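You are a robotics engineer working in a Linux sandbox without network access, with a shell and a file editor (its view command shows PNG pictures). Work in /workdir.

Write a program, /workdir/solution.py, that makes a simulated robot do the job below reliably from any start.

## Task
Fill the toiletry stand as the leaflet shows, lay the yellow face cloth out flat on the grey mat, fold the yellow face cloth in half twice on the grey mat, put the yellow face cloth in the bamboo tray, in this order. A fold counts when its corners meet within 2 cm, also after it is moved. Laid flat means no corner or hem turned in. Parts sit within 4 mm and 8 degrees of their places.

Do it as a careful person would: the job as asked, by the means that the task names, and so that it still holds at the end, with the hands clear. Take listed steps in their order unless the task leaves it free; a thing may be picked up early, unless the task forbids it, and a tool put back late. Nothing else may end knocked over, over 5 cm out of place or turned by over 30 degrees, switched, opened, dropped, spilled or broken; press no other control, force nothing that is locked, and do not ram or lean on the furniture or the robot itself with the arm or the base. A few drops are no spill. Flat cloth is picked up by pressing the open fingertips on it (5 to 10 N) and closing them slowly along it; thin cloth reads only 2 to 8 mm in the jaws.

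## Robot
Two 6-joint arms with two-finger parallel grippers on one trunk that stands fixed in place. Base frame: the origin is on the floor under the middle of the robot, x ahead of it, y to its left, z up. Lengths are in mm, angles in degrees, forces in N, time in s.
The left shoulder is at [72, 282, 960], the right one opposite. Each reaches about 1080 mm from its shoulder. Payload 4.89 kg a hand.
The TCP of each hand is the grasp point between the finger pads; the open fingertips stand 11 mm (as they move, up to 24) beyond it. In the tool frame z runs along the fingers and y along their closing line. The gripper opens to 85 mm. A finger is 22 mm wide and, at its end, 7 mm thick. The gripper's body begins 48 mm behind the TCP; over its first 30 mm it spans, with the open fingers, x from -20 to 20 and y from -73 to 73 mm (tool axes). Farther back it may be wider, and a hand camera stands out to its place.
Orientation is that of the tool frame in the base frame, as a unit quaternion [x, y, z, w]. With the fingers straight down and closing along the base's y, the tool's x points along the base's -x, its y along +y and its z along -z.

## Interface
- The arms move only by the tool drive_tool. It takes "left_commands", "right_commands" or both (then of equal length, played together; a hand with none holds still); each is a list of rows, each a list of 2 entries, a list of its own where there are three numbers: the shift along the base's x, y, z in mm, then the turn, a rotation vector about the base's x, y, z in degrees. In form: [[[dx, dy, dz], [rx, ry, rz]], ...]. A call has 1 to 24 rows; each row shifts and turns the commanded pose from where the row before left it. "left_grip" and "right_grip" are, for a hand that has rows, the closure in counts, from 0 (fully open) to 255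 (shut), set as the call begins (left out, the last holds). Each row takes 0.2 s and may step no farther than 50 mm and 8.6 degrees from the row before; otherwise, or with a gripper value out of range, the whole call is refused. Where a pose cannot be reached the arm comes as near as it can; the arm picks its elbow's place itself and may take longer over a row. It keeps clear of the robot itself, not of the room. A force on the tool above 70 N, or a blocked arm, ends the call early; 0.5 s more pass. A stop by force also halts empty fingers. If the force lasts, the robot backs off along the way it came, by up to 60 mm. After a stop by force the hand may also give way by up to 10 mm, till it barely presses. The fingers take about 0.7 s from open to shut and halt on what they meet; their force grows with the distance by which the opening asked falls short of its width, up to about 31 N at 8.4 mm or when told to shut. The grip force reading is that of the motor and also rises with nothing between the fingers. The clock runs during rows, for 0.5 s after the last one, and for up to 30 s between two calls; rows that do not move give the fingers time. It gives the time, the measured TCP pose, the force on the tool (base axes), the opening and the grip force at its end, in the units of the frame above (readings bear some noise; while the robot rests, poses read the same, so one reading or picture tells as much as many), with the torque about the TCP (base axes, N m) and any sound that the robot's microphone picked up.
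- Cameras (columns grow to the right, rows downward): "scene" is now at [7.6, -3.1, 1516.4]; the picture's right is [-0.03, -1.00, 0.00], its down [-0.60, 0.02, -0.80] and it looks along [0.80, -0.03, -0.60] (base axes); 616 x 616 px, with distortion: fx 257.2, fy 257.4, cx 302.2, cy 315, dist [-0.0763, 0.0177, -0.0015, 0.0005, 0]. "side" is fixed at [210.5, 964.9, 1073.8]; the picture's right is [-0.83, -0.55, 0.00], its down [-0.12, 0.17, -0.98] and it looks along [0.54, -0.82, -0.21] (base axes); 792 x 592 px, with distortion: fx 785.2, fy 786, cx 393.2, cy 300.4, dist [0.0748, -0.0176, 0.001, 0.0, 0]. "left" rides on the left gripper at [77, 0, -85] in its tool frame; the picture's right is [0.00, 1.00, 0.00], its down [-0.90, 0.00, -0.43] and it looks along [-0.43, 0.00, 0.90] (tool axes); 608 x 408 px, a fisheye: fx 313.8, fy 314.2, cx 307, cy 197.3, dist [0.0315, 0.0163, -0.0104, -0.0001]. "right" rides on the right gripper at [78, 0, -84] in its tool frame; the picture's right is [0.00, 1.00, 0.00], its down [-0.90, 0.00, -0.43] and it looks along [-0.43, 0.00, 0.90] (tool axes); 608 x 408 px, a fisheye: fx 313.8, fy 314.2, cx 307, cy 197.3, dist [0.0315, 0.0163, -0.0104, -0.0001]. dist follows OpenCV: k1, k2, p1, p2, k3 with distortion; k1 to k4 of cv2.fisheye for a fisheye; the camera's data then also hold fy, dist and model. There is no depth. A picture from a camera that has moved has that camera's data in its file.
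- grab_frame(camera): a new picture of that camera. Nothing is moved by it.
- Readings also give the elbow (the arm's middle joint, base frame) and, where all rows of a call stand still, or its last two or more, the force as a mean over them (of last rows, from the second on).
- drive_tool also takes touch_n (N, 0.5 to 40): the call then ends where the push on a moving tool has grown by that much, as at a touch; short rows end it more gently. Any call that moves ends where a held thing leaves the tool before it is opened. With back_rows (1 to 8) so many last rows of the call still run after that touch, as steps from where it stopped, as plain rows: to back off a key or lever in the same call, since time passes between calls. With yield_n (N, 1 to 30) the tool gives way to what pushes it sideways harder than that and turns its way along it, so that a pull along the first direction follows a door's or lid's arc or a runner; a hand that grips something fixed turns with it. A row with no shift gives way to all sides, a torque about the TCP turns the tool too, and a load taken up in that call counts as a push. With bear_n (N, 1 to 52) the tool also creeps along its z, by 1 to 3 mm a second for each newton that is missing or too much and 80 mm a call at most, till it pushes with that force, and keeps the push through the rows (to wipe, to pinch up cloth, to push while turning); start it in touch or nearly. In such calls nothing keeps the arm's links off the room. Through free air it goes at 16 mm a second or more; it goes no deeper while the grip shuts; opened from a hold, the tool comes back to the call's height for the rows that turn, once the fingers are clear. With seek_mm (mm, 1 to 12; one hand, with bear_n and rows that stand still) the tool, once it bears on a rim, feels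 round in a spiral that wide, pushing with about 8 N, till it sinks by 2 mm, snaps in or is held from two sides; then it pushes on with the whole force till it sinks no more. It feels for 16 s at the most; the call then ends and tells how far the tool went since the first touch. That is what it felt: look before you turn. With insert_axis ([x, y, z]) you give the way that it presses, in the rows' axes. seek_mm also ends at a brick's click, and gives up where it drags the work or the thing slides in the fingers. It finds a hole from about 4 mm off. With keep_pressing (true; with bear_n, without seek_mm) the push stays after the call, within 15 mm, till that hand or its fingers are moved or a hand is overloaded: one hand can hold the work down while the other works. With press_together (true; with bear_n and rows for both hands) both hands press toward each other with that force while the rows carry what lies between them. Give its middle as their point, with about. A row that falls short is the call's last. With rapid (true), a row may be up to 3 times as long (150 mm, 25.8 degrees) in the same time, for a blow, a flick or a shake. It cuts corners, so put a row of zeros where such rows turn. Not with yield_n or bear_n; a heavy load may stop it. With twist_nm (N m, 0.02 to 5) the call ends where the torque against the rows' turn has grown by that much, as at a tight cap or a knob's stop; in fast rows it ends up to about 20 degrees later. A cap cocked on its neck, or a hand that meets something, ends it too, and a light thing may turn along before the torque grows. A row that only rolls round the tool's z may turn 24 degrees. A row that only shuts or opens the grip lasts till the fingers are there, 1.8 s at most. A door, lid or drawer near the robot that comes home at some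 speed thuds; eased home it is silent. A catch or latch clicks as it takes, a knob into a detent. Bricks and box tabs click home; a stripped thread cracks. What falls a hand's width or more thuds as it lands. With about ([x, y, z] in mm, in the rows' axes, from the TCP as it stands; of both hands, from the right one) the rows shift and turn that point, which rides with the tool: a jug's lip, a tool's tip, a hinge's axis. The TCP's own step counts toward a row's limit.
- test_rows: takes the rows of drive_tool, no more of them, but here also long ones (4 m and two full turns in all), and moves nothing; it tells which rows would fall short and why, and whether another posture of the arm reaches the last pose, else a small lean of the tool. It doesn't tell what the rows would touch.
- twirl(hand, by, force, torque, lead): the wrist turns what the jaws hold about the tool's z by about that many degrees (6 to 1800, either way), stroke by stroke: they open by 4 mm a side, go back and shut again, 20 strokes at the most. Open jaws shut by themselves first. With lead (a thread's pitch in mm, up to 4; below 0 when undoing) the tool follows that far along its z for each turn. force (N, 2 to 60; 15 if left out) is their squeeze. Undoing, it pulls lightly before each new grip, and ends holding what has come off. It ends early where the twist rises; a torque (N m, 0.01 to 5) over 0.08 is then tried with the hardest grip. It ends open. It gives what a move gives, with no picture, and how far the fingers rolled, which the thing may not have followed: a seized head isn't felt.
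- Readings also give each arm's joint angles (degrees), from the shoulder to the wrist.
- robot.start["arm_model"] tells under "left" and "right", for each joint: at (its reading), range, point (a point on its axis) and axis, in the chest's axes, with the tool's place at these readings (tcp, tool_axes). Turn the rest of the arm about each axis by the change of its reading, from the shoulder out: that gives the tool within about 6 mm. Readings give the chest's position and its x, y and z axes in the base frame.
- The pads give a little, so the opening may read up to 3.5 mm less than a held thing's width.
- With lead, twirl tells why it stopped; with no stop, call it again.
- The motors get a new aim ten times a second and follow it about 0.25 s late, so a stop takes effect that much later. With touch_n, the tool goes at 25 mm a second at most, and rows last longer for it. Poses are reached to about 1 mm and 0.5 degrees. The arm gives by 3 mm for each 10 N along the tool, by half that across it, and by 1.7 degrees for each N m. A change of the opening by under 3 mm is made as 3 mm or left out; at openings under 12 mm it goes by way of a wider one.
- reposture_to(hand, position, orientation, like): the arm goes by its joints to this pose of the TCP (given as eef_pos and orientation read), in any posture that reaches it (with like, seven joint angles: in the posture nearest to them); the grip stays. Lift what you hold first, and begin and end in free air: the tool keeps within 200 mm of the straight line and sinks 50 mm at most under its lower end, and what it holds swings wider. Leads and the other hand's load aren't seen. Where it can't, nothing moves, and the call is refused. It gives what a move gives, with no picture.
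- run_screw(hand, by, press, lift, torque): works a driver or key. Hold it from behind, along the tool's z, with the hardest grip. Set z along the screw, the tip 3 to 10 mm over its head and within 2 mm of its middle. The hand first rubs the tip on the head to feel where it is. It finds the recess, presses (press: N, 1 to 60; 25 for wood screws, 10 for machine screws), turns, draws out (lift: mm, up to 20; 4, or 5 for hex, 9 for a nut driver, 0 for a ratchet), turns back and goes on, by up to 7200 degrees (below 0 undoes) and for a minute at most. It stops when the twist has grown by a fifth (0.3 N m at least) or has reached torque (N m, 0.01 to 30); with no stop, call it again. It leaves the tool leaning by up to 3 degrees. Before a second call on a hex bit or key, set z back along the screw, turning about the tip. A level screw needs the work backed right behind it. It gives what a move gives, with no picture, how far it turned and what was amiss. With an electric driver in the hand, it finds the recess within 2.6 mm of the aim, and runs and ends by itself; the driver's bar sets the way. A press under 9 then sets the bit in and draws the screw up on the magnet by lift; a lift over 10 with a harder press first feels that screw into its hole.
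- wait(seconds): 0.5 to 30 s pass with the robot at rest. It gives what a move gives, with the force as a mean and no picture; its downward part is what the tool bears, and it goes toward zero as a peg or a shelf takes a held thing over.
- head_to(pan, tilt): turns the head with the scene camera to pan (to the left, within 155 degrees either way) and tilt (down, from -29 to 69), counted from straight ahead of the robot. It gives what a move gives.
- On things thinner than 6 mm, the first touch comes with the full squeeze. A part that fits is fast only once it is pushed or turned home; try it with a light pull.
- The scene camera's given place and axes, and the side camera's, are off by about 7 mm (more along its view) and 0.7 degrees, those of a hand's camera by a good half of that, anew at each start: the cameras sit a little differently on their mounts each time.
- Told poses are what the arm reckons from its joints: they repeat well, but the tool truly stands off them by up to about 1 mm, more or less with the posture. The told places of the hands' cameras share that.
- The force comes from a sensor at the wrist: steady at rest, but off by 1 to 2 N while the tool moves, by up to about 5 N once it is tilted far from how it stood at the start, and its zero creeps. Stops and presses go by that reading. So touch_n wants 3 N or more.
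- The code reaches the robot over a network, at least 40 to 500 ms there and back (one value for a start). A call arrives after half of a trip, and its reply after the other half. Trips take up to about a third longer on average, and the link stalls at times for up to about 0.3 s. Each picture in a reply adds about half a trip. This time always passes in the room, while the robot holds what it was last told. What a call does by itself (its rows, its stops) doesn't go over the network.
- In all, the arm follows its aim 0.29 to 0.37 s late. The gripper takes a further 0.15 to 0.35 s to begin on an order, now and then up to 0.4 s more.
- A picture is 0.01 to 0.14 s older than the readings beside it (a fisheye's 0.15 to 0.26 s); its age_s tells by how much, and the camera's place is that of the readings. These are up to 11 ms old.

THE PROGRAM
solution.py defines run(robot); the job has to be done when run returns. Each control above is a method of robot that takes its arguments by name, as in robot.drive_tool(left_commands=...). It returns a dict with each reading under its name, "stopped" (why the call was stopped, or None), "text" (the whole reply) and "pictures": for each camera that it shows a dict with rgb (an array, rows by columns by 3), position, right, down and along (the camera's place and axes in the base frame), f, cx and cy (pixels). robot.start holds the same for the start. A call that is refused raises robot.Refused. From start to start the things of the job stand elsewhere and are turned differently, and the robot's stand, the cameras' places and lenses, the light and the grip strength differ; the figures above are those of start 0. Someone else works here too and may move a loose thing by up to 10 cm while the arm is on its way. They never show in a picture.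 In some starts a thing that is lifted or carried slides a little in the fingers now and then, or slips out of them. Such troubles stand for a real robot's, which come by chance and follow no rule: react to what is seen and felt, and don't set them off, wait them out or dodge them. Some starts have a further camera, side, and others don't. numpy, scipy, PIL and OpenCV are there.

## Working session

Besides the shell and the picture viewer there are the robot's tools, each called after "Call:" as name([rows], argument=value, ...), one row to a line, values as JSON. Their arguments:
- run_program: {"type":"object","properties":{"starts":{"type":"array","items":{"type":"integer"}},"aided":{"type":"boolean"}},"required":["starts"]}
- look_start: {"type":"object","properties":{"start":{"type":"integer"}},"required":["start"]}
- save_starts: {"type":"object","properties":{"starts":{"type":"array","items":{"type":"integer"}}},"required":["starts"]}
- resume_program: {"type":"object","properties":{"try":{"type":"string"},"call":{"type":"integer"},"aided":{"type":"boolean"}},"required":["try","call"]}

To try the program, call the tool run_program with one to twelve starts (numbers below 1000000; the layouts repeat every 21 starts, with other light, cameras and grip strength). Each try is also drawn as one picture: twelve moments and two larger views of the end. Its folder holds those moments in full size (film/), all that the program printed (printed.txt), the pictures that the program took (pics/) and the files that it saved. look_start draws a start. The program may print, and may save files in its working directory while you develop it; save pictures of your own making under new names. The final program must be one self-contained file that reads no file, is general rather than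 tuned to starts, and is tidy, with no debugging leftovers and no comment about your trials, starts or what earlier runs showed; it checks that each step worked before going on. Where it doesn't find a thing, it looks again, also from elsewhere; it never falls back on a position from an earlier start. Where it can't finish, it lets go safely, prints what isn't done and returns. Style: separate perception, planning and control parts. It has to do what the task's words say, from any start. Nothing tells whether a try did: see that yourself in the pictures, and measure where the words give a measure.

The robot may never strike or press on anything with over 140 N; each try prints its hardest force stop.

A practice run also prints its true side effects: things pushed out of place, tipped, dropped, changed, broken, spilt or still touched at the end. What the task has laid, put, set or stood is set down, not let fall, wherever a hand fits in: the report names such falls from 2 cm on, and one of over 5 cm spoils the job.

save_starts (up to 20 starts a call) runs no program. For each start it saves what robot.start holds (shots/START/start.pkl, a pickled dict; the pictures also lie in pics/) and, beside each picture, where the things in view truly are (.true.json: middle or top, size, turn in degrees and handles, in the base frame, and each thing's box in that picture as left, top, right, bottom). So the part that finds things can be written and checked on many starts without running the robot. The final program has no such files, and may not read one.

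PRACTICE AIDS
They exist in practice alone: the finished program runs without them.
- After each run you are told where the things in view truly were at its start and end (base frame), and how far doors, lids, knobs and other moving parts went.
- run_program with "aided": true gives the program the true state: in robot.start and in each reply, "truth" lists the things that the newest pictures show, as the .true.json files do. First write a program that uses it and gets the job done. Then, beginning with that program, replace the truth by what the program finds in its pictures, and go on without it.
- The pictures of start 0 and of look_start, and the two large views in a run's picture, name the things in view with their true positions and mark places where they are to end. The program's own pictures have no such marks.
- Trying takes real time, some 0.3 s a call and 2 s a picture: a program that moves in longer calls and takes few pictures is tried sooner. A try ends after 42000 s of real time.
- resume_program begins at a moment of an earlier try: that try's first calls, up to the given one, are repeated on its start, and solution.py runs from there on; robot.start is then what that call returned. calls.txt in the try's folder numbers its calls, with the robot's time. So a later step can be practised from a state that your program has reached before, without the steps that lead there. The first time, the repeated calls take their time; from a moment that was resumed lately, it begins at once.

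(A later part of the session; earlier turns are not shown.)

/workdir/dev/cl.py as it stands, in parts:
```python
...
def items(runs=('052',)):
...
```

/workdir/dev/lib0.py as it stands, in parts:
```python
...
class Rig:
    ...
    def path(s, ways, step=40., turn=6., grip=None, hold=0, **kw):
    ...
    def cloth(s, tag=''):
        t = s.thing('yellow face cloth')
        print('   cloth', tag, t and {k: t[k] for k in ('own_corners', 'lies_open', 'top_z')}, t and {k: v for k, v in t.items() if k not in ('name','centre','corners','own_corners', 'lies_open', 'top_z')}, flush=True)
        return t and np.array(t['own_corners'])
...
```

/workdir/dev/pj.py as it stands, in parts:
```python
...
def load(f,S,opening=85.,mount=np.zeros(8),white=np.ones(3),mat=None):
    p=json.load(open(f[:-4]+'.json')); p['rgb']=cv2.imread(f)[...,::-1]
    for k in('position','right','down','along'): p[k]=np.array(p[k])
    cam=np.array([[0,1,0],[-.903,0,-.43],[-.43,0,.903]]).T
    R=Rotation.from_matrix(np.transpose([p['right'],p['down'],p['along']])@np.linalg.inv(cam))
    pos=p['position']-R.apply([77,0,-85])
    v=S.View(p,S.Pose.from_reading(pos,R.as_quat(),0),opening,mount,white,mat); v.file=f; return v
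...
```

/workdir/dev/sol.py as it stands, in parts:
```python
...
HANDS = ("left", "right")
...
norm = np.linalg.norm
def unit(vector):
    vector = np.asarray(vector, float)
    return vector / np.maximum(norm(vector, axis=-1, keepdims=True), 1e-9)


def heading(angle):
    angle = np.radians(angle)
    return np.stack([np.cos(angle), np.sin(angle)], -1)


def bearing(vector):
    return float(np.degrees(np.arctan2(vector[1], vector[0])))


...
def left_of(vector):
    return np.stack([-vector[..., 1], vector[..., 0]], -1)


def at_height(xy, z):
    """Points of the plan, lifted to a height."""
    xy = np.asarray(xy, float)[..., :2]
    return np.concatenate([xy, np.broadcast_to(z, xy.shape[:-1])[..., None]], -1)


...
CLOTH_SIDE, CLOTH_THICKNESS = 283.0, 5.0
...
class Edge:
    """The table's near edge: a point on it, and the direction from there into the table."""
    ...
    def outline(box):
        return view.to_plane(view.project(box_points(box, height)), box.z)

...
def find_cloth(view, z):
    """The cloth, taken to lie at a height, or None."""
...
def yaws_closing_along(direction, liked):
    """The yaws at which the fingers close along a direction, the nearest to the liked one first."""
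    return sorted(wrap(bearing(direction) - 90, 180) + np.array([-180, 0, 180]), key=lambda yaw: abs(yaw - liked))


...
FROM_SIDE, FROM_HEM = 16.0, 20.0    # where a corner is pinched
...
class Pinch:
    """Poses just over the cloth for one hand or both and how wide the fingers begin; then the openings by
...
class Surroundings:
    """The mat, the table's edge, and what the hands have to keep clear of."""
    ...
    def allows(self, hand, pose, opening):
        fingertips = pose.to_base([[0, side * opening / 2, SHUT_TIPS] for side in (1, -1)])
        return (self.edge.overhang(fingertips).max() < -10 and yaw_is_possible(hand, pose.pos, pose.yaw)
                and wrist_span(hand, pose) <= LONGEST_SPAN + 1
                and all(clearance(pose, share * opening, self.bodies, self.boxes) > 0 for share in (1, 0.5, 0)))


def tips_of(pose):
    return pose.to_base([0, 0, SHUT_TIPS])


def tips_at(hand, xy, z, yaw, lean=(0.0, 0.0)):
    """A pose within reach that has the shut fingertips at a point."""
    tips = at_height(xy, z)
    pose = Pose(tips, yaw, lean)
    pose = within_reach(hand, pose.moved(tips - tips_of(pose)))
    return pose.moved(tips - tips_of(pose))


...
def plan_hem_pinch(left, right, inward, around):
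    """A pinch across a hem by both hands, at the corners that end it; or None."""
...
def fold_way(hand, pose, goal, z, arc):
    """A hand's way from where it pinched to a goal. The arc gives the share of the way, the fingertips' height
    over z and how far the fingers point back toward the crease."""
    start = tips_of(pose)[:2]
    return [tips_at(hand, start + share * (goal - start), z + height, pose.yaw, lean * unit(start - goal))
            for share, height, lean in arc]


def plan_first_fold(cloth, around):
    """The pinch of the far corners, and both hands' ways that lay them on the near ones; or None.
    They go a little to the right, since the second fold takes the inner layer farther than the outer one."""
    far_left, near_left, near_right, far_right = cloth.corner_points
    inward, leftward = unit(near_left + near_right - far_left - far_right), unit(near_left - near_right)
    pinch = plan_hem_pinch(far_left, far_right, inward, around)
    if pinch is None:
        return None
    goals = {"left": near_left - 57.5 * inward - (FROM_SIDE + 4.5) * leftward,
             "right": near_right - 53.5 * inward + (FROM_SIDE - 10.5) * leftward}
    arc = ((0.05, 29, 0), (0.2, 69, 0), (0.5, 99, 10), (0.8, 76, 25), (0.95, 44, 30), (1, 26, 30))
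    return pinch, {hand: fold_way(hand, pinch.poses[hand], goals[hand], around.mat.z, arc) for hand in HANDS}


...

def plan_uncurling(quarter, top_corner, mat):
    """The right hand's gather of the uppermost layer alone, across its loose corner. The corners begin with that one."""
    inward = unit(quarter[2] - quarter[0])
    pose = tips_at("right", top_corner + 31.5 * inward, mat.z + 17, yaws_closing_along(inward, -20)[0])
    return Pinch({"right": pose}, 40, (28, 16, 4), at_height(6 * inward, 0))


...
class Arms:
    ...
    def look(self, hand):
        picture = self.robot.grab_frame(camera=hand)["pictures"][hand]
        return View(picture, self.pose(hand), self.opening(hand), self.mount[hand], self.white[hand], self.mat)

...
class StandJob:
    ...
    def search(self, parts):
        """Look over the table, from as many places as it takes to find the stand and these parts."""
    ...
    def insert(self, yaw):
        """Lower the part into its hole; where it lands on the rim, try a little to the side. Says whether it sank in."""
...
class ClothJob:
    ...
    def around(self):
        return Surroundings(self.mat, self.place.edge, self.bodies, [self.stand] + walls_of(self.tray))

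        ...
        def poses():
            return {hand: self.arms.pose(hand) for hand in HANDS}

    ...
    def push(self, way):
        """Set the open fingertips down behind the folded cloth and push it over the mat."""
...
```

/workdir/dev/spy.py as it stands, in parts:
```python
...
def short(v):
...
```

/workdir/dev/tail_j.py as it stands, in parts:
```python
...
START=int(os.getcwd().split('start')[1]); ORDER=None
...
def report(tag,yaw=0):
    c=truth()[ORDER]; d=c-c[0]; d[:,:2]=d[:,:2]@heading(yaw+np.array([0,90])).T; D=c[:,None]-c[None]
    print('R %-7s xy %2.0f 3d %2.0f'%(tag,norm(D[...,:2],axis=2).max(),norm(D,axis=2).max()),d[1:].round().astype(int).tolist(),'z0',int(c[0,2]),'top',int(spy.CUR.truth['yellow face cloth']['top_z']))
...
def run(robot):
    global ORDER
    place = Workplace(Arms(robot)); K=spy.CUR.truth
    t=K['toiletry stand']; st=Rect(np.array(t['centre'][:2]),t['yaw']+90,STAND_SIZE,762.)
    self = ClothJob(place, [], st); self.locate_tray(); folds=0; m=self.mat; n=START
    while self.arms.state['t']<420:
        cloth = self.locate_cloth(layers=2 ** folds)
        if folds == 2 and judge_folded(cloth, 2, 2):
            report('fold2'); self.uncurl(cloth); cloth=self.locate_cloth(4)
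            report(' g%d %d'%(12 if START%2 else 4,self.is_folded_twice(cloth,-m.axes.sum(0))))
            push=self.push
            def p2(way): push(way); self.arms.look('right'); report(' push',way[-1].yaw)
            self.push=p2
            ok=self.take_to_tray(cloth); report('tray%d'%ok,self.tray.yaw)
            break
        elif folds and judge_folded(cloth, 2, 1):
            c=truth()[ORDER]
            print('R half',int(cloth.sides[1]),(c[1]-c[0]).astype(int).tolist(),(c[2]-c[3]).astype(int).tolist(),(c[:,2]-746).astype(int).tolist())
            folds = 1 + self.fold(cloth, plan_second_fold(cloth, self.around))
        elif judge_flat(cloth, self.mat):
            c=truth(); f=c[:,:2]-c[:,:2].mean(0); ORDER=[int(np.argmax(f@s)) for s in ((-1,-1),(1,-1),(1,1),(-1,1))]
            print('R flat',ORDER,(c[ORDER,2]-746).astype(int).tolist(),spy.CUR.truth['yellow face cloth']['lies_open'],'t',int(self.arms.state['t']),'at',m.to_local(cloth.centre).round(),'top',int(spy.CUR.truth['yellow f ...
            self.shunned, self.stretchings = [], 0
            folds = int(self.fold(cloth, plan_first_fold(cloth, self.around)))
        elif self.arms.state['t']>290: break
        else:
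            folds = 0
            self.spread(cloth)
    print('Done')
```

View /tmp/m.png

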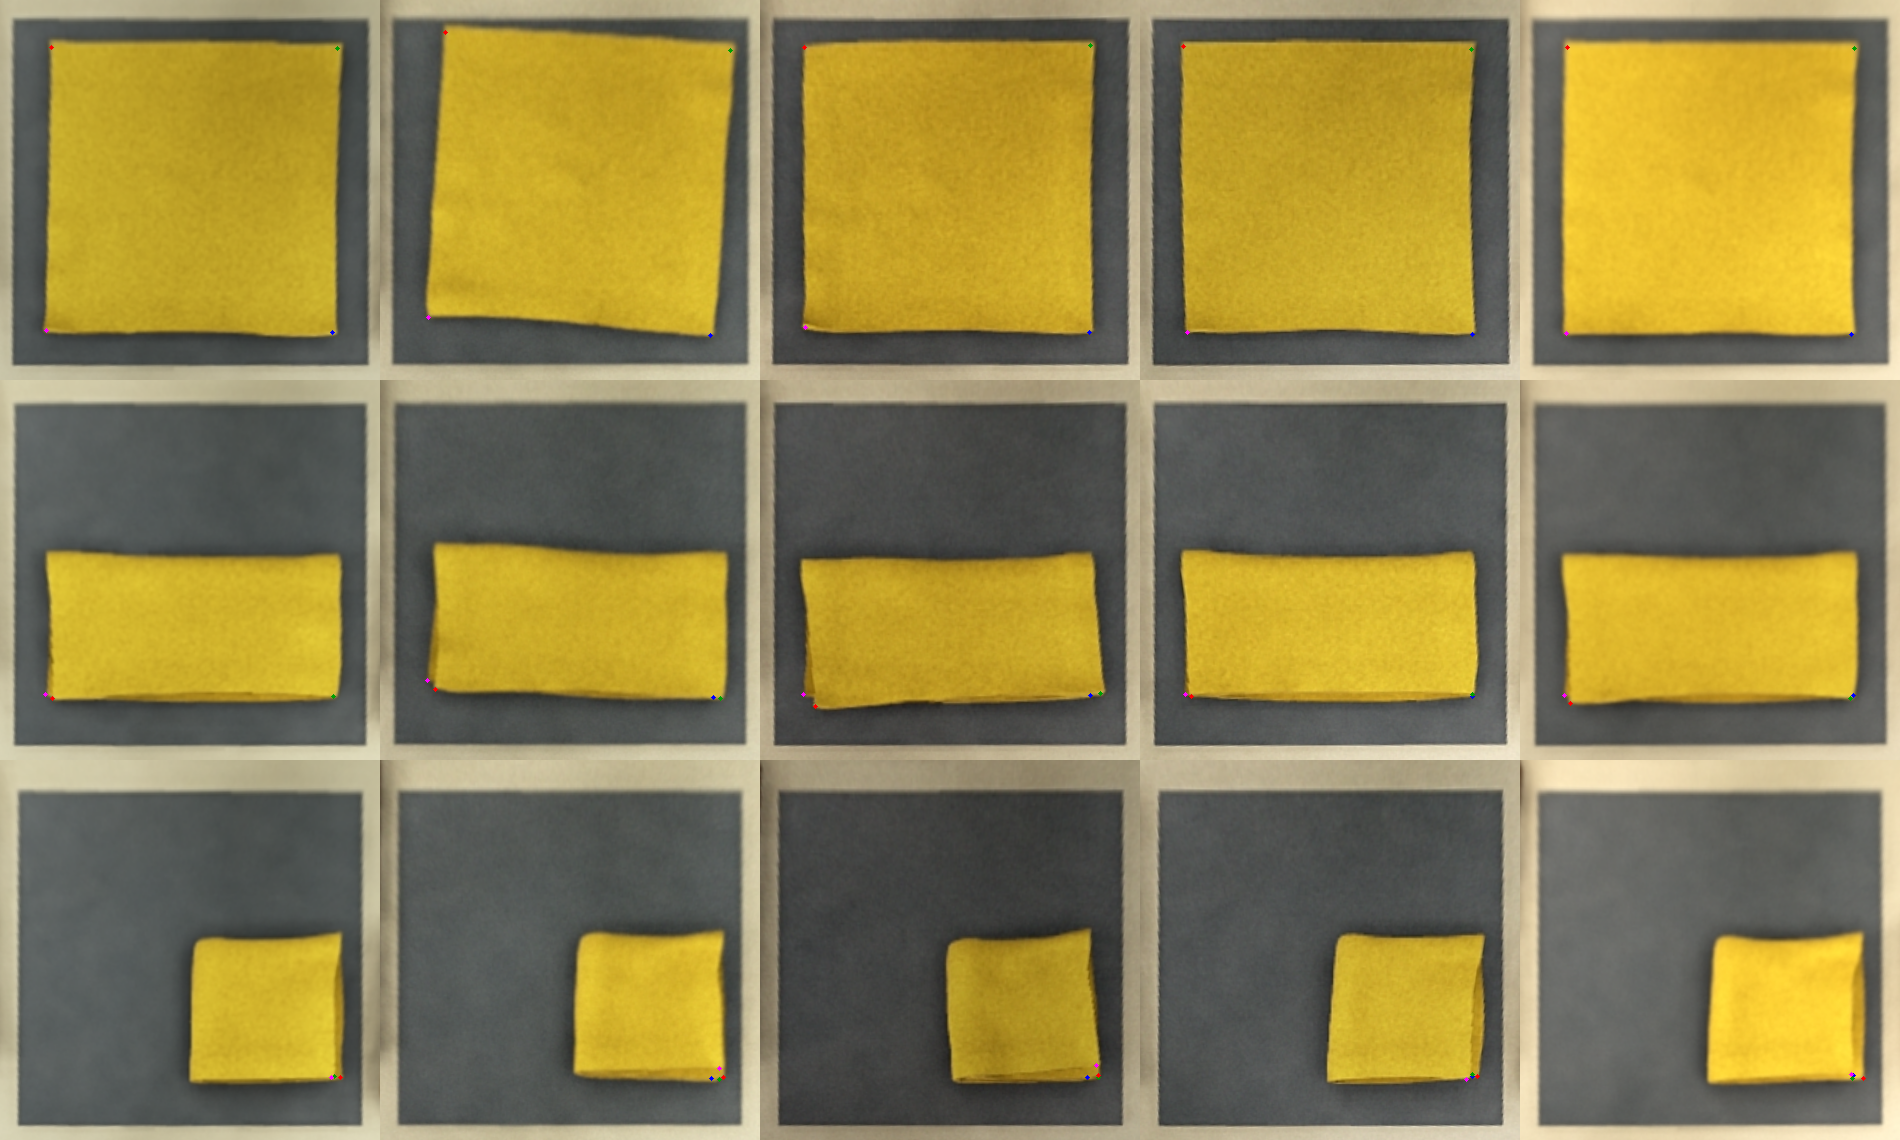

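```bash
cd /workdir/dev; python3 fo.py 116 117 >/dev/null; cat > fo3.py <<'EOF'
import pickle,numpy as np
from sol import unit,left_of,norm,heading,bearing
np.set_printoptions(precision=1,suppress=True,linewidth=200)
rows=pickle.load(open('/tmp/fo.pkl','rb')); R=[];E={}
for r in rows:
    b,c=r[2],r[4]; FL,NL,NR,FR=b['corners']; start=.65*NL+.35*FL; end=.65*NR+.35*FR; way=unit(end-start)
    goal=end-36*way+left_of(way) if r['d'].startswith('116') else start+254*way+left_of(way)
    L4=b['t'][3,:2]; mid=(start+goal+36*way)/2; pred=L4+2*((mid-L4)@way)*way
    R.append(np.r_[c['t'][3,:2]-pred,pred-b['t'][0,:2],c['t'][3,:2]-c['t'][0,:2],b['t'][2,:2]-b['t'][3,:2],(L4-start)@way,norm(NL-NR),c['t'][2,:2]-c['t'][3,:2]])
    for a in (10,15,20,25,30,45):
        d=heading(bearing(-way)+a); o=b['outline']; o=o[norm(o-NL,axis=1)<35]; E.setdefault(a,[]).append(o[(o@d).argmax()]-L4)
    E.setdefault('fig',[]).append(NL-L4); E.setdefault('NR',[]).append(NR-b['t'][0,:2]); E.setdefault('NRp',[]).append(b['points'][2]-b['t'][0,:2])
    tw=unit(b['t'][0,:2]-L4); a=r[1]
    E.setdefault('dir: way,crease,flat near, flat all',[]).append([288*(left_of(tw)@w) for w in (way,unit(FR-FL),unit(a['points'][2]-a['points'][1]),unit(a['corners'][2]+a['corners'][3]-a['corners'][1]-a['corners'][0]))])
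R=np.array(R); print('resid, predicted, actual, L3-L4 half, L4 along, near, L3-L4 end'); print(R); print(R.mean(0)); print(R.std(0)); print(np.corrcoef(R.T)[[0,1,12,13][:2]].round(2))
for k,v in E.items(): print(k,np.mean(v,0),np.std(v,0))
EOF
python3 fo3.py
```

```text
resid, predicted, actual, L3-L4 half, L4 along, near, L3-L4 end
[[  0.5   4.4  -0.5  -7.4   0.   -3.    8.  -12.   -0.4 297.2   6.   -3. ]
 [  2.5   3.4  -1.5  -0.4   1.    4.    1.   -3.    0.6 286.3   0.  -12. ]
 [  0.5   8.4  -0.5  -8.4   1.    0.    0.   -6.   -3.5 292.6   3.  -13. ]
 [ -1.3   5.6   1.3  -9.6   1.   -4.   -5.  -10.   -1.8 296.6  -2.   -7. ]
 [ -3.3   2.7   4.3  -6.7   1.   -4.  -10.  -13.   -0.3 298.   -1.   -9. ]
 [ -0.1   4.4   0.1  -5.4   0.   -1.   -3.   -9.   -0.7 293.9  -1.   -6. ]
 [ -0.5   6.5   5.5  -7.5   5.   -1.  -10.  -10.   -3.3 291.9  -7.  -10. ]
 [ -4.8   4.3   0.8  -7.3  -3.   -2.   -4.  -10.   -0.2 296.6   0.   -6. ]
 [ -0.3   2.    9.3 -10.   11.  -12.  -12.  -12.   -0.9 300.  -10.   -2. ]
 [ -0.9   3.4   0.9  -9.4   2.   -6.   -9.   -9.   -0.5 296.3  -7.   -3. ]
 [ -0.7   3.4  -2.3   0.6  -3.    4.    8.   -1.    0.9 286.   10.  -15. ]
 [  0.    3.8   3.   -9.8   3.   -6.   -4.   -9.   -1.3 294.   -2.  -10. ]
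 [  0.3   2.2   5.7  -9.2   6.   -7.   -9.  -12.   -0.8 298.3  -1.  -10. ]
 [  2.3   4.6   4.7 -10.6   7.   -6.   -8.  -12.   -2.8 297.6  -5.  -10. ]
 [ -0.5   6.7  -2.5  -1.7  -3.    5.   -1.   -8.   -1.  285.5   4.  -13. ]
 [ -2.5   9.    3.5 -12.    2.   -3.    2.   -9.   -5.3 292.6   3.  -12. ]
 [ -1.9   4.9   2.9  -5.9   1.   -1.   -8.   -8.    0.2 294.5  -6.   -7. ]
 [ -1.6   3.9   1.6  -7.9   0.   -4.   -3.   -9.   -2.5 291.5   3.  -16. ]
 [  1.1   5.9   3.9  -7.9   5.   -2.   -5.  -10.   -2.2 296.1  -4.   -9. ]
 [  0.3   5.2  -0.3  -4.2   1.    2.   -3.   -7.   -1.  292.   -1.  -12. ]
 [  0.6   7.8  -1.6  -5.8  -1.    3.   -4.   -7.   -1.9 288.5   0.   -9. ]
 [  0.8   1.2   8.2  -7.2  10.   -8.   -9.   -8.   -1.7 295.8  -9.   -4. ]
 [ -0.4   4.3   1.4  -5.3   1.   -1.   -7.  -12.   -1.2 297.8  -5.   -2. ]
 [  2.4   5.6   4.6 -11.6   7.   -5.   -6.   -9.   -3.4 296.2  -5.   -9. ]
 [ -2.1   7.3   1.1  -6.3  -1.    1.    3.   -7.   -1.8 287.9   6.  -11. ]
 [ -0.8   5.3  10.8 -11.3  12.   -6.  -16.  -24.   -4.2 300.1 -16.    5. ]
 [  0.1   0.7   9.9  -6.7  12.   -9.  -12.  -12.   -1.9 296.9 -10.   -2. ]
 [ -5.    8.5   4.   -7.5  -1.    1.  -10.  -10.   -1.8 292.3  -2.   -9. ]
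 [ -0.8   4.2   7.8  -2.2   7.    2.   -1.   -8.   -0.1 288.1   6.   -7. ]
 [ -4.6   8.    1.6  -3.   -3.    5.   -3.   -6.   -1.5 289.2   4.  -14. ]
 [ -2.7   6.8  -0.3  -0.8  -3.    6.   -2.   -6.    1.1 287.2   3.  -11. ]
 [ -1.1   6.7   2.1  -4.7   1.    2.   -8.   -6.   -1.9 286.4  -4.  -12. ]]
[ -0.8   5.    2.8  -6.7   2.5  -1.8  -4.7  -9.2  -1.5 293.2  -1.6  -8.4]
[1.9 2.1 3.5 3.3 4.4 4.4 5.4 3.8 1.4 4.4 5.6 4.5]
[[ 1.  -0.3  0.1 -0.1  0.5 -0.2  0.   0.  -0.1  0.1 -0.2  0.1]
 [-0.3  1.  -0.4  0.  -0.5  0.6  0.3  0.2 -0.4 -0.5  0.3 -0.4]]
10 [ 5.1 -2.4] [1.9 0.8]
15 [ 4.4 -2.5] [1.4 0.8]
20 [ 3.8 -2.7] [1.  0.8]
25 [ 3.3 -2.9] [1.1 0.8]
30 [ 2.7 -3.2] [1.  0.9]
45 [-0.2 -5.6] [3.8 3.2]
fig [-3. -2.] [4.3 1.2]
NR [ 0.9 -7.7] [1.6 4.4]
NRp [ 5.6 -8.6] [2.5 5.2]
dir: way,crease,flat near, flat all [ 2.8  0.7 -1.2  0.1] [3.5 3.9 3.9 3.8]
```

```bash
cd /workdir/dev; cat > fo4.py <<'EOF'
import pickle,numpy as np,re
from sol import unit,left_of,norm,heading,bearing
np.set_printoptions(precision=1,suppress=True,linewidth=200)
rows=pickle.load(open('/tmp/fo.pkl','rb')); T={0:[],3:[]}; N=[]
for r in rows:
    a,b=r[1],r[2]; n=int(a['file'].split('/v')[-1][:3]); L=open(a['file'].rsplit('/',1)[0]+'/log.txt').read(); L=L[L.index('[%d] look'%n):]; l=re.search(r'\] lead .*',L)[0]; w=[float(x) for x in re.findall(r' w([\d.]+)',l)]
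    for i,j,k,ww in ((0,2,3,w[0]),(3,1,0,w[1])):
        T[i].append([a['t'][j,2]-746,*(a['points'][i]-a['t'][j,:2]),*(a['corners'][i]-a['t'][j,:2]),ww,*(b['t'][j,:2]-a['points'][1 if i==0 else 2]),*(b['t'][k,:2]-a['points'][1 if i==0 else 2]),*(b['t'][k,:2]-a['corners'][1 if i==0 else 2]),r['order'][j]])
for i in T:
    t=np.array(T[i]); t=t[np.argsort(t[:,0])]; print('h, err points, err figure, held, landed-est, lower-est points, lower-est figure, own'); 
    for q in t: print('%3.0f (%3.0f%3.0f) (%3.0f%3.0f) %4.1f (%3.0f%4.0f) (%3.0f%3.0f) (%3.0f%3.0f) %d'%tuple(q))
    print(t.mean(0),t.std(0))
EOF
python3 fo4.py | pr -2 -t -w 150; python3 fo4.py | grep "^\["
```

```text
h, err points, err figure, held, landed-est, lower-est points, lower-est f h, err points, err figure, held, landed-est, lower-est points, lower-est f
  0 (  1 -2) (	2 -1)  4.0 ( 15	 -5) ( 14 -2) ( 15 -1) 2		     0 (  0  1) ( -1  2)  4.3 ( 17 -11) ( 15 -2) ( 16 -1) 3
  0 (  1 -2) (	2 -1)  6.0 (  9	 -9) ( 14  1) ( 16  2) 0		     0 (  2  1) (  5 -1)  4.0 ( 15  -8) ( 15 -3) ( 16 -4) 0
  0 (  2 -1) (	2 -2)  4.3 (  4	 -8) ( 14  2) ( 15  4) 1		     0 (  2  2) (  0  1)  4.3 ( 14  -6) ( 14  0) ( 14 -2) 2
  0 (  0 -0) (	1 -0)  4.3 ( 11 -12) ( 15 -2) ( 17 -1) 0		     0 ( -0 -1) (  1 -3)  6.1 ( 20 -10) ( 16 -4) ( 17 -3) 3
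  0 (  1 -2) (	1 -3)  5.6 (  5 -13) ( 14 -1) ( 15  2) 0		     0 (  1  1) (  2  2)  4.3 ( 19 -11) ( 14 -1) ( 16 -0) 3
  0 (  1 -2) (	6 -0)  5.6 ( 10	 -8) ( 14  1) ( 15 -0) 3		     0 (  1  1) (  2 -1)  6.5 ( 17  -8) ( 16 -2) ( 15 -1) 2
  0 (  0 -1) (	2 -0)  5.9 (  6 -11) ( 15 -2) ( 18 -5) 0		     0 (  1 -0) (  3 -1)  6.0 ( 15 -11) ( 10  0) (  8 -0) 0
  0 (  0 -1) ( -1  0)  6.3 (  2 -13) ( 14 -1) ( 17  0) 0		     0 (  1  1) (  2  1)  4.5 ( 17  -8) ( 15 -1) ( 16 -0) 2
  0 (  1 -1) ( -0 -2)  6.5 ( 11	 -7) (	9  2) ( 12  7) 1		     0 ( -0  1) (  1 -0)  4.3 ( 18 -11) ( 14  3) ( 14  1) 2
  0 (  2 -1) (	3  0)  4.0 (  7 -11) ( 15  1) ( 17 -0) 3		     0 ( -1 -0) (  1 -1)  6.0 ( 21  -9) ( 17  2) ( 18  3) 3
  0 (  1 -2) (	1 -2)  4.0 ( 13	 -4) ( 16  2) ( 16  0) 0		     1 (  1 -1) (  0  1)  4.4 ( 18 -13) ( 16 -3) ( 19 -4) 3
  0 ( -0 -2) (	2  0)  4.0 (  1 -10) ( 13  2) ( 16  3) 0		     1 (  1  1) (  3 -1)  4.0 ( 18 -10) ( 16  0) ( 16 -1) 0
  0 ( -1 -1) ( -0 -2)  4.0 (  7 -10) ( 14  2) ( 16  2) 0		     2 ( -0  0) (  0  1)  4.0 ( 16 -12) ( 13 -1) ( 13  1) 0
  0 (  1 -1) (	2 -1)  5.9 (  6	 -8) ( 11  2) ( 14  3) 1		     2 (  2 -1) (  2 -1)  4.0 ( 18 -10) ( 16  0) ( 16  0) 3
  0 (  1 -2) (	1 -0)  6.0 (  7 -13) ( 10 -4) ( 13  3) 0		     3 (  2  2) (  2  1)  4.3 ( 19 -13) ( 18 -7) ( 17 -5) 3
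  0 (  0 -1) (	0 -3)  4.5 (  8	 -6) ( 16  2) ( 17  1) 0		     3 (  3 -0) (  3  2)  4.5 ( 16  -6) ( 17 -1) ( 19 -3) 2
  0 (  1 -2) ( -0 -3)  4.3 (  5	 -8) ( 15  2) ( 17  1) 0		     4 (  3 -1) (  3 -2)  4.8 ( 19 -10) ( 16 -1) ( 18 -3) 3
  3 (  2  0) (	1 -1)  4.0 ( 13	 -5) ( 15  1) ( 16  1) 0		     5 (  4 -1) (  4 -3)  3.5 ( 15  -9) ( 16 -2) ( 18 -1) 3
  3 (  2 -1) (	1 -2)  5.3 (  9	 -5) ( 15  4) ( 19  1) 1		     5 (  3 -0) (  4  1)  3.3 ( 14   2) ( 17 -1) ( 19 -3) 3
  3 (  2  1) (	4  1)  4.5 ( 11	 -8) ( 14 -1) ( 15  1) 1		     5 (  2 -1) (  3  0)  3.1 ( 16  -1) ( 11 -2) ( 14 -5) 3
  3 (  1 -1) (	1 -2)  4.0 (  8	 -3) ( 11  6) (	 8  4) 0		     5 (  4  0) (  4 -0)  4.8 ( 12  -3) ( 16 -5) ( 18 -5) 3
  4 (  2 -1) (	2  1)  4.4 ( 15	 -7) ( 16  1) ( 15  3) 0		     5 (  3 -0) (  5  1)  4.3 ( 19 -10) ( 14  0) ( 15 -1) 3
  5 (  2  1) ( -0  1)  6.0 (  4 -12) ( 14  1) ( 16  5) 0		     5 (  5 -0) (  4  2)  2.9 ( 24  -1) ( 14  0) ( 14  2) 3
  5 (  4 -1) (	0  1)  4.4 (  7	 -4) (	7  2) ( 12  6) 1		     5 (  3 -1) (  2 -2)  3.2 ( 19  -4) ( 15  1) ( 17  0) 3
  5 (  4 -2) (	3 -2)  4.0 (  6	 -7) ( 15  1) ( 12 -0) 0		     5 (  2 -0) (  4  1)  4.3 ( 18  -6) ( 13  0) ( 14  1) 3
  6 (  4 -0) (	0  0)  4.0 ( 15	 -7) ( 16  1) ( 18  4) 0		     6 (  6 -1) (  6  1)  3.6 ( 17   0) ( 15  0) ( 17 -0) 3
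  6 (  3 -0) (	3  0)  5.2 (  8	 -5) ( 16  1) ( 16  1) 0		     6 (  4 -1) (  4 -3)  4.0 ( 16 -10) ( 12 -2) ( 14 -2) 3
  8 (  5 -0) (	2  1)  3.2 ( 19	 -3) ( 11 -2) (	 9 -1) 0		     6 (  4 -1) (  3 -0)  3.2 ( 19  -7) ( 17  1) ( 18  1) 3
  8 (  5  2) (	3  1)  3.2 ( 21	 -2) ( 18  5) ( 16  4) 0		     7 (  5 -1) (  5  1)  3.6 ( 13  -3) ( 14 -5) ( 16 -5) 1
  9 (  6 -1) (	4 -1)  3.6 ( 11	 -7) ( 15 -0) ( 17  1) 0		     7 (  4 -2) (  2 -1)  2.9 ( 16   1) ( 16  1) ( 20  1) 3
 11 (  7 -0) (	7 -1)  2.9 ( 15 -11) (	7  1) (	 5  1) 0		     7 (  4 -2) (  4 -1)  2.6 ( 20  -6) ( 22 -7) ( 22 -5) 3
 13 (  6  3) (	5  5)  2.9 (  6 -20) ( 22  4) ( 23  1) 3		     7 (  6 -1) (  6  0)  2.3 ( 34  -4) ( 10 -0) ( 12 -1) 3
[ 2.9  2.2 -0.9	 1.9 -0.6  4.6	9.1 -8.2 13.8  1.  15.1	 1.7  0.5] [3.7 2. [ 3.2  2.5 -0.3  2.8 -0.1  4.1 17.8 -7.1 15.	 -1.3 16.1 -1.5	 2.4] [2.6 1.
[ 2.9  2.2 -0.9  1.9 -0.6  4.6  9.1 -8.2 13.8  1.  15.1  1.7  0.5] [3.7 2.  1.2 1.8 1.7 1.  4.6 3.8 2.9 2.  3.3 2.5 0.9]
[ 3.2  2.5 -0.3  2.8 -0.1  4.1 17.8 -7.1 15.  -1.3 16.1 -1.5  2.4] [2.6 1.8 1.  1.7 1.4 1.  3.8 4.1 2.3 2.3 2.6 2.2 1. ]
```

```bash
cd /workdir/dev; python3 - <<'EOF'
import pickle,numpy as np
np.set_printoptions(precision=1,suppress=True,linewidth=200)
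rows=pickle.load(open('/tmp/fo.pkl','rb')); n=np.linalg.norm
S=np.array([[n(r[1]['t'][i,:2]-r[1]['t'][j,:2]) for i,j in ((2,3),(1,0),(0,3),(1,2))]+[n(r[1]['points'][i]-r[1]['points'][j]) for i,j in ((0,1),(3,2))]+[r[1]['t'][2,2]-746,r[1]['t'][1,2]-746] for r in rows]); print(S.mean(0),S.std(0))
for k in (0,1):
    lo=S[:,6+k]<4; print(S[lo][:,[k,4+k]].mean(0),S[lo][:,[k,4+k]].std(0),S[~lo][:,[k,4+k]].mean(0),S[~lo][:,[k,4+k]].std(0))
EOF
```

```text
[283.7 285.3 283.1 286.3 284.6 286.3   2.9   3.2] [2.4 1.8 2.9 1.8 2.5 2.2 3.7 2.6]
[284.  283.7] [2.1 2. ] [283.2 286.2] [2.8 2.6]
[285.8 285.2] [1.5 2. ] [284.9 287.4] [2.  1.9]
```

```bash
cd /workdir/dev; cat > edl.py <<'EOF'
def sub(f,a,b):
    s=open(f).read(); assert s.count(a)==1,(f,a,s.count(a)); open(f,'w').write(s.replace(a,b))
def between(f,a,b,new):
    s=open(f).read(); i=s.index(a); j=s.index(b,i); open(f,'w').write(s[:i]+new+s[j:])
P='src/32_plan_cloth.py'; C='src/54_cloth.py'; V='src/24_cloth.py'; J='src/26_judge.py'
EOF
python3 - <<'EOF'
from edl import *
between(P,'def plan_first_fold','def plan_uncurling','''def plan_first_fold(cloth, around, deeper=5):
    """The pinch of the far corners, and both hands' ways that lay them on the near ones; or None.
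    The outer fingers come down on the hem, to keep it from curling up along them. The corners go a little to the
    right, since the second fold takes the inner layer farther than the outer one."""
    far_left, near_left, near_right, far_right = cloth.corner_points
    inward, leftward = unit(near_left + near_right - far_left - far_right), unit(near_left - near_right)
    pinch = plan_hem_pinch(far_left + deeper * inward, far_right + deeper * inward, inward, around)
    if pinch is None:
        return None
    goals = {"left": near_left - (46.5 + deeper) * inward - (FROM_SIDE + 4.5) * leftward,
             "right": near_right - (40.5 + deeper) * inward + (FROM_SIDE - 10.5) * leftward}
    arc = ((0.11, 29, 0), (0.25, 69, 0), (0.53, 99, 10), (0.81, 76, 25), (0.95, 44, 30), (1, 26, 30))
    return (Pinch(pinch.poses, 42, (29, 16), at_height(6.5 * inward, 0)),
            {hand: fold_way(hand, pinch.poses[hand], goals[hand], around.mat.z, arc) for hand in HANDS})


def plan_second_fold(cloth, around):
    """The left hand's pinch of both layers at the left end, and its way that lays it on the right end; or None.
    All is measured from the lower layer's corner, which shows at the left, since the upper layer may overshoot."""
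    _, near_left, near_right, _ = cloth.corners
    leftward = bearing(near_left - near_right)
    corner = cloth.outline[np.argmax(cloth.outline @ heading(leftward + 22))] + 4.5 * heading(leftward + 50)
    way = unit(near_right - corner)
    pose = tips_at("left", corner + 20.5 * way + 49 * left_of(way), around.mat.z + 11, yaws_closing_along(way, 0)[0], 9 * way)
    if not around.allows("left", pose, 50):
        return None
    goal = corner + (CLOTH_SIDE - 25.5) * way + 51 * left_of(way)
    arc = ((0.16, 30, -6), (0.2, 70, 0), (0.5, 105, 10), (0.8, 80, 24), (0.95, 45, 30), (1, 21, 30))
    return (Pinch({"left": pose}, 50, (38.7, 27.3, 16), at_height(7.3 * way, 0)),
            {"left": fold_way("left", pose, goal, around.mat.z, arc)})


''')
sub(P,'Pinch({"right": pose}, 40, (28, 16, 4), at_height(6 * inward, 0))','Pinch({"right": pose}, 40, (30, 20, 10), at_height(5 * inward, 0))')
s=open('tail_j.py').read(); i=s.index('_pu='); j=s.index('def run')
s=s[:i]+"_pf=plan_first_fold\ndef plan_first_fold(c,a): return _pf(c,a,(4,8)[START%2])\n"+s[j:]
s=s.replace("""            push=self.push
            def p2(way): push(way); self.arms.look('right'); report(' push',way[-1].yaw)
            self.push=p2
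""","").replace("' g%d %d'%(12 if START%2 else 4,self","' g %d'%(self")
open('tail_j.py','w').write(s)
EOF
python3 build.py tail_j.py; python3 - <<'EOF'
import sys; sys.path.insert(0,'/workdir/dev')
import sol as S,spy,pickle,numpy as np
r=pickle.load(open('/tmp/fo.pkl','rb'))[-2]
for n,f in ((1,S.plan_first_fold),(2,S.plan_second_fold)):
    v=spy.load(r[n]['file'],S); c=S.find_cloth(v,743+5*(n-.4)); ar=S.Surroundings(v.mat,S.Edge(v.mat.centre-[205,0],np.array([1.,0])),[],[])
    p,w=f(c,ar); print(r[n]['t'].tolist(),spy.short(p),{h:S.tips_of(w[h][-1]) for h in w})
EOF
```

```text
[[641.0, -242.0, 748.0], [926.0, -241.0, 752.0], [929.0, 47.0, 749.0], [643.0, 43.0, 753.0]] Pinch({left:Pose([906.4  34.4 774.8] y90 l[ 0. -8.]), right:Pose([ 906.7 -225.9  775. ] y90 l[-0.  0.])}, 42, (29, 16), [-6.5 -0.   0. ]) {'left': array([697.3,  24.2, 769. ]), 'right': array([ 689.2, -236.7,  769. ])}
[[659.0, -242.0, 746.0], [661.0, -242.0, 752.0], [659.0, 39.0, 755.0], [661.0, 45.0, 749.0]] Pinch({left:Pose([710.9  29.3 776.7] y-0 l[-0. -9.])}, 50, (38.70, 27.30, 16), [-0.1 -7.3  0. ]) {'left': array([ 711.1, -211.4,  764. ])}
```

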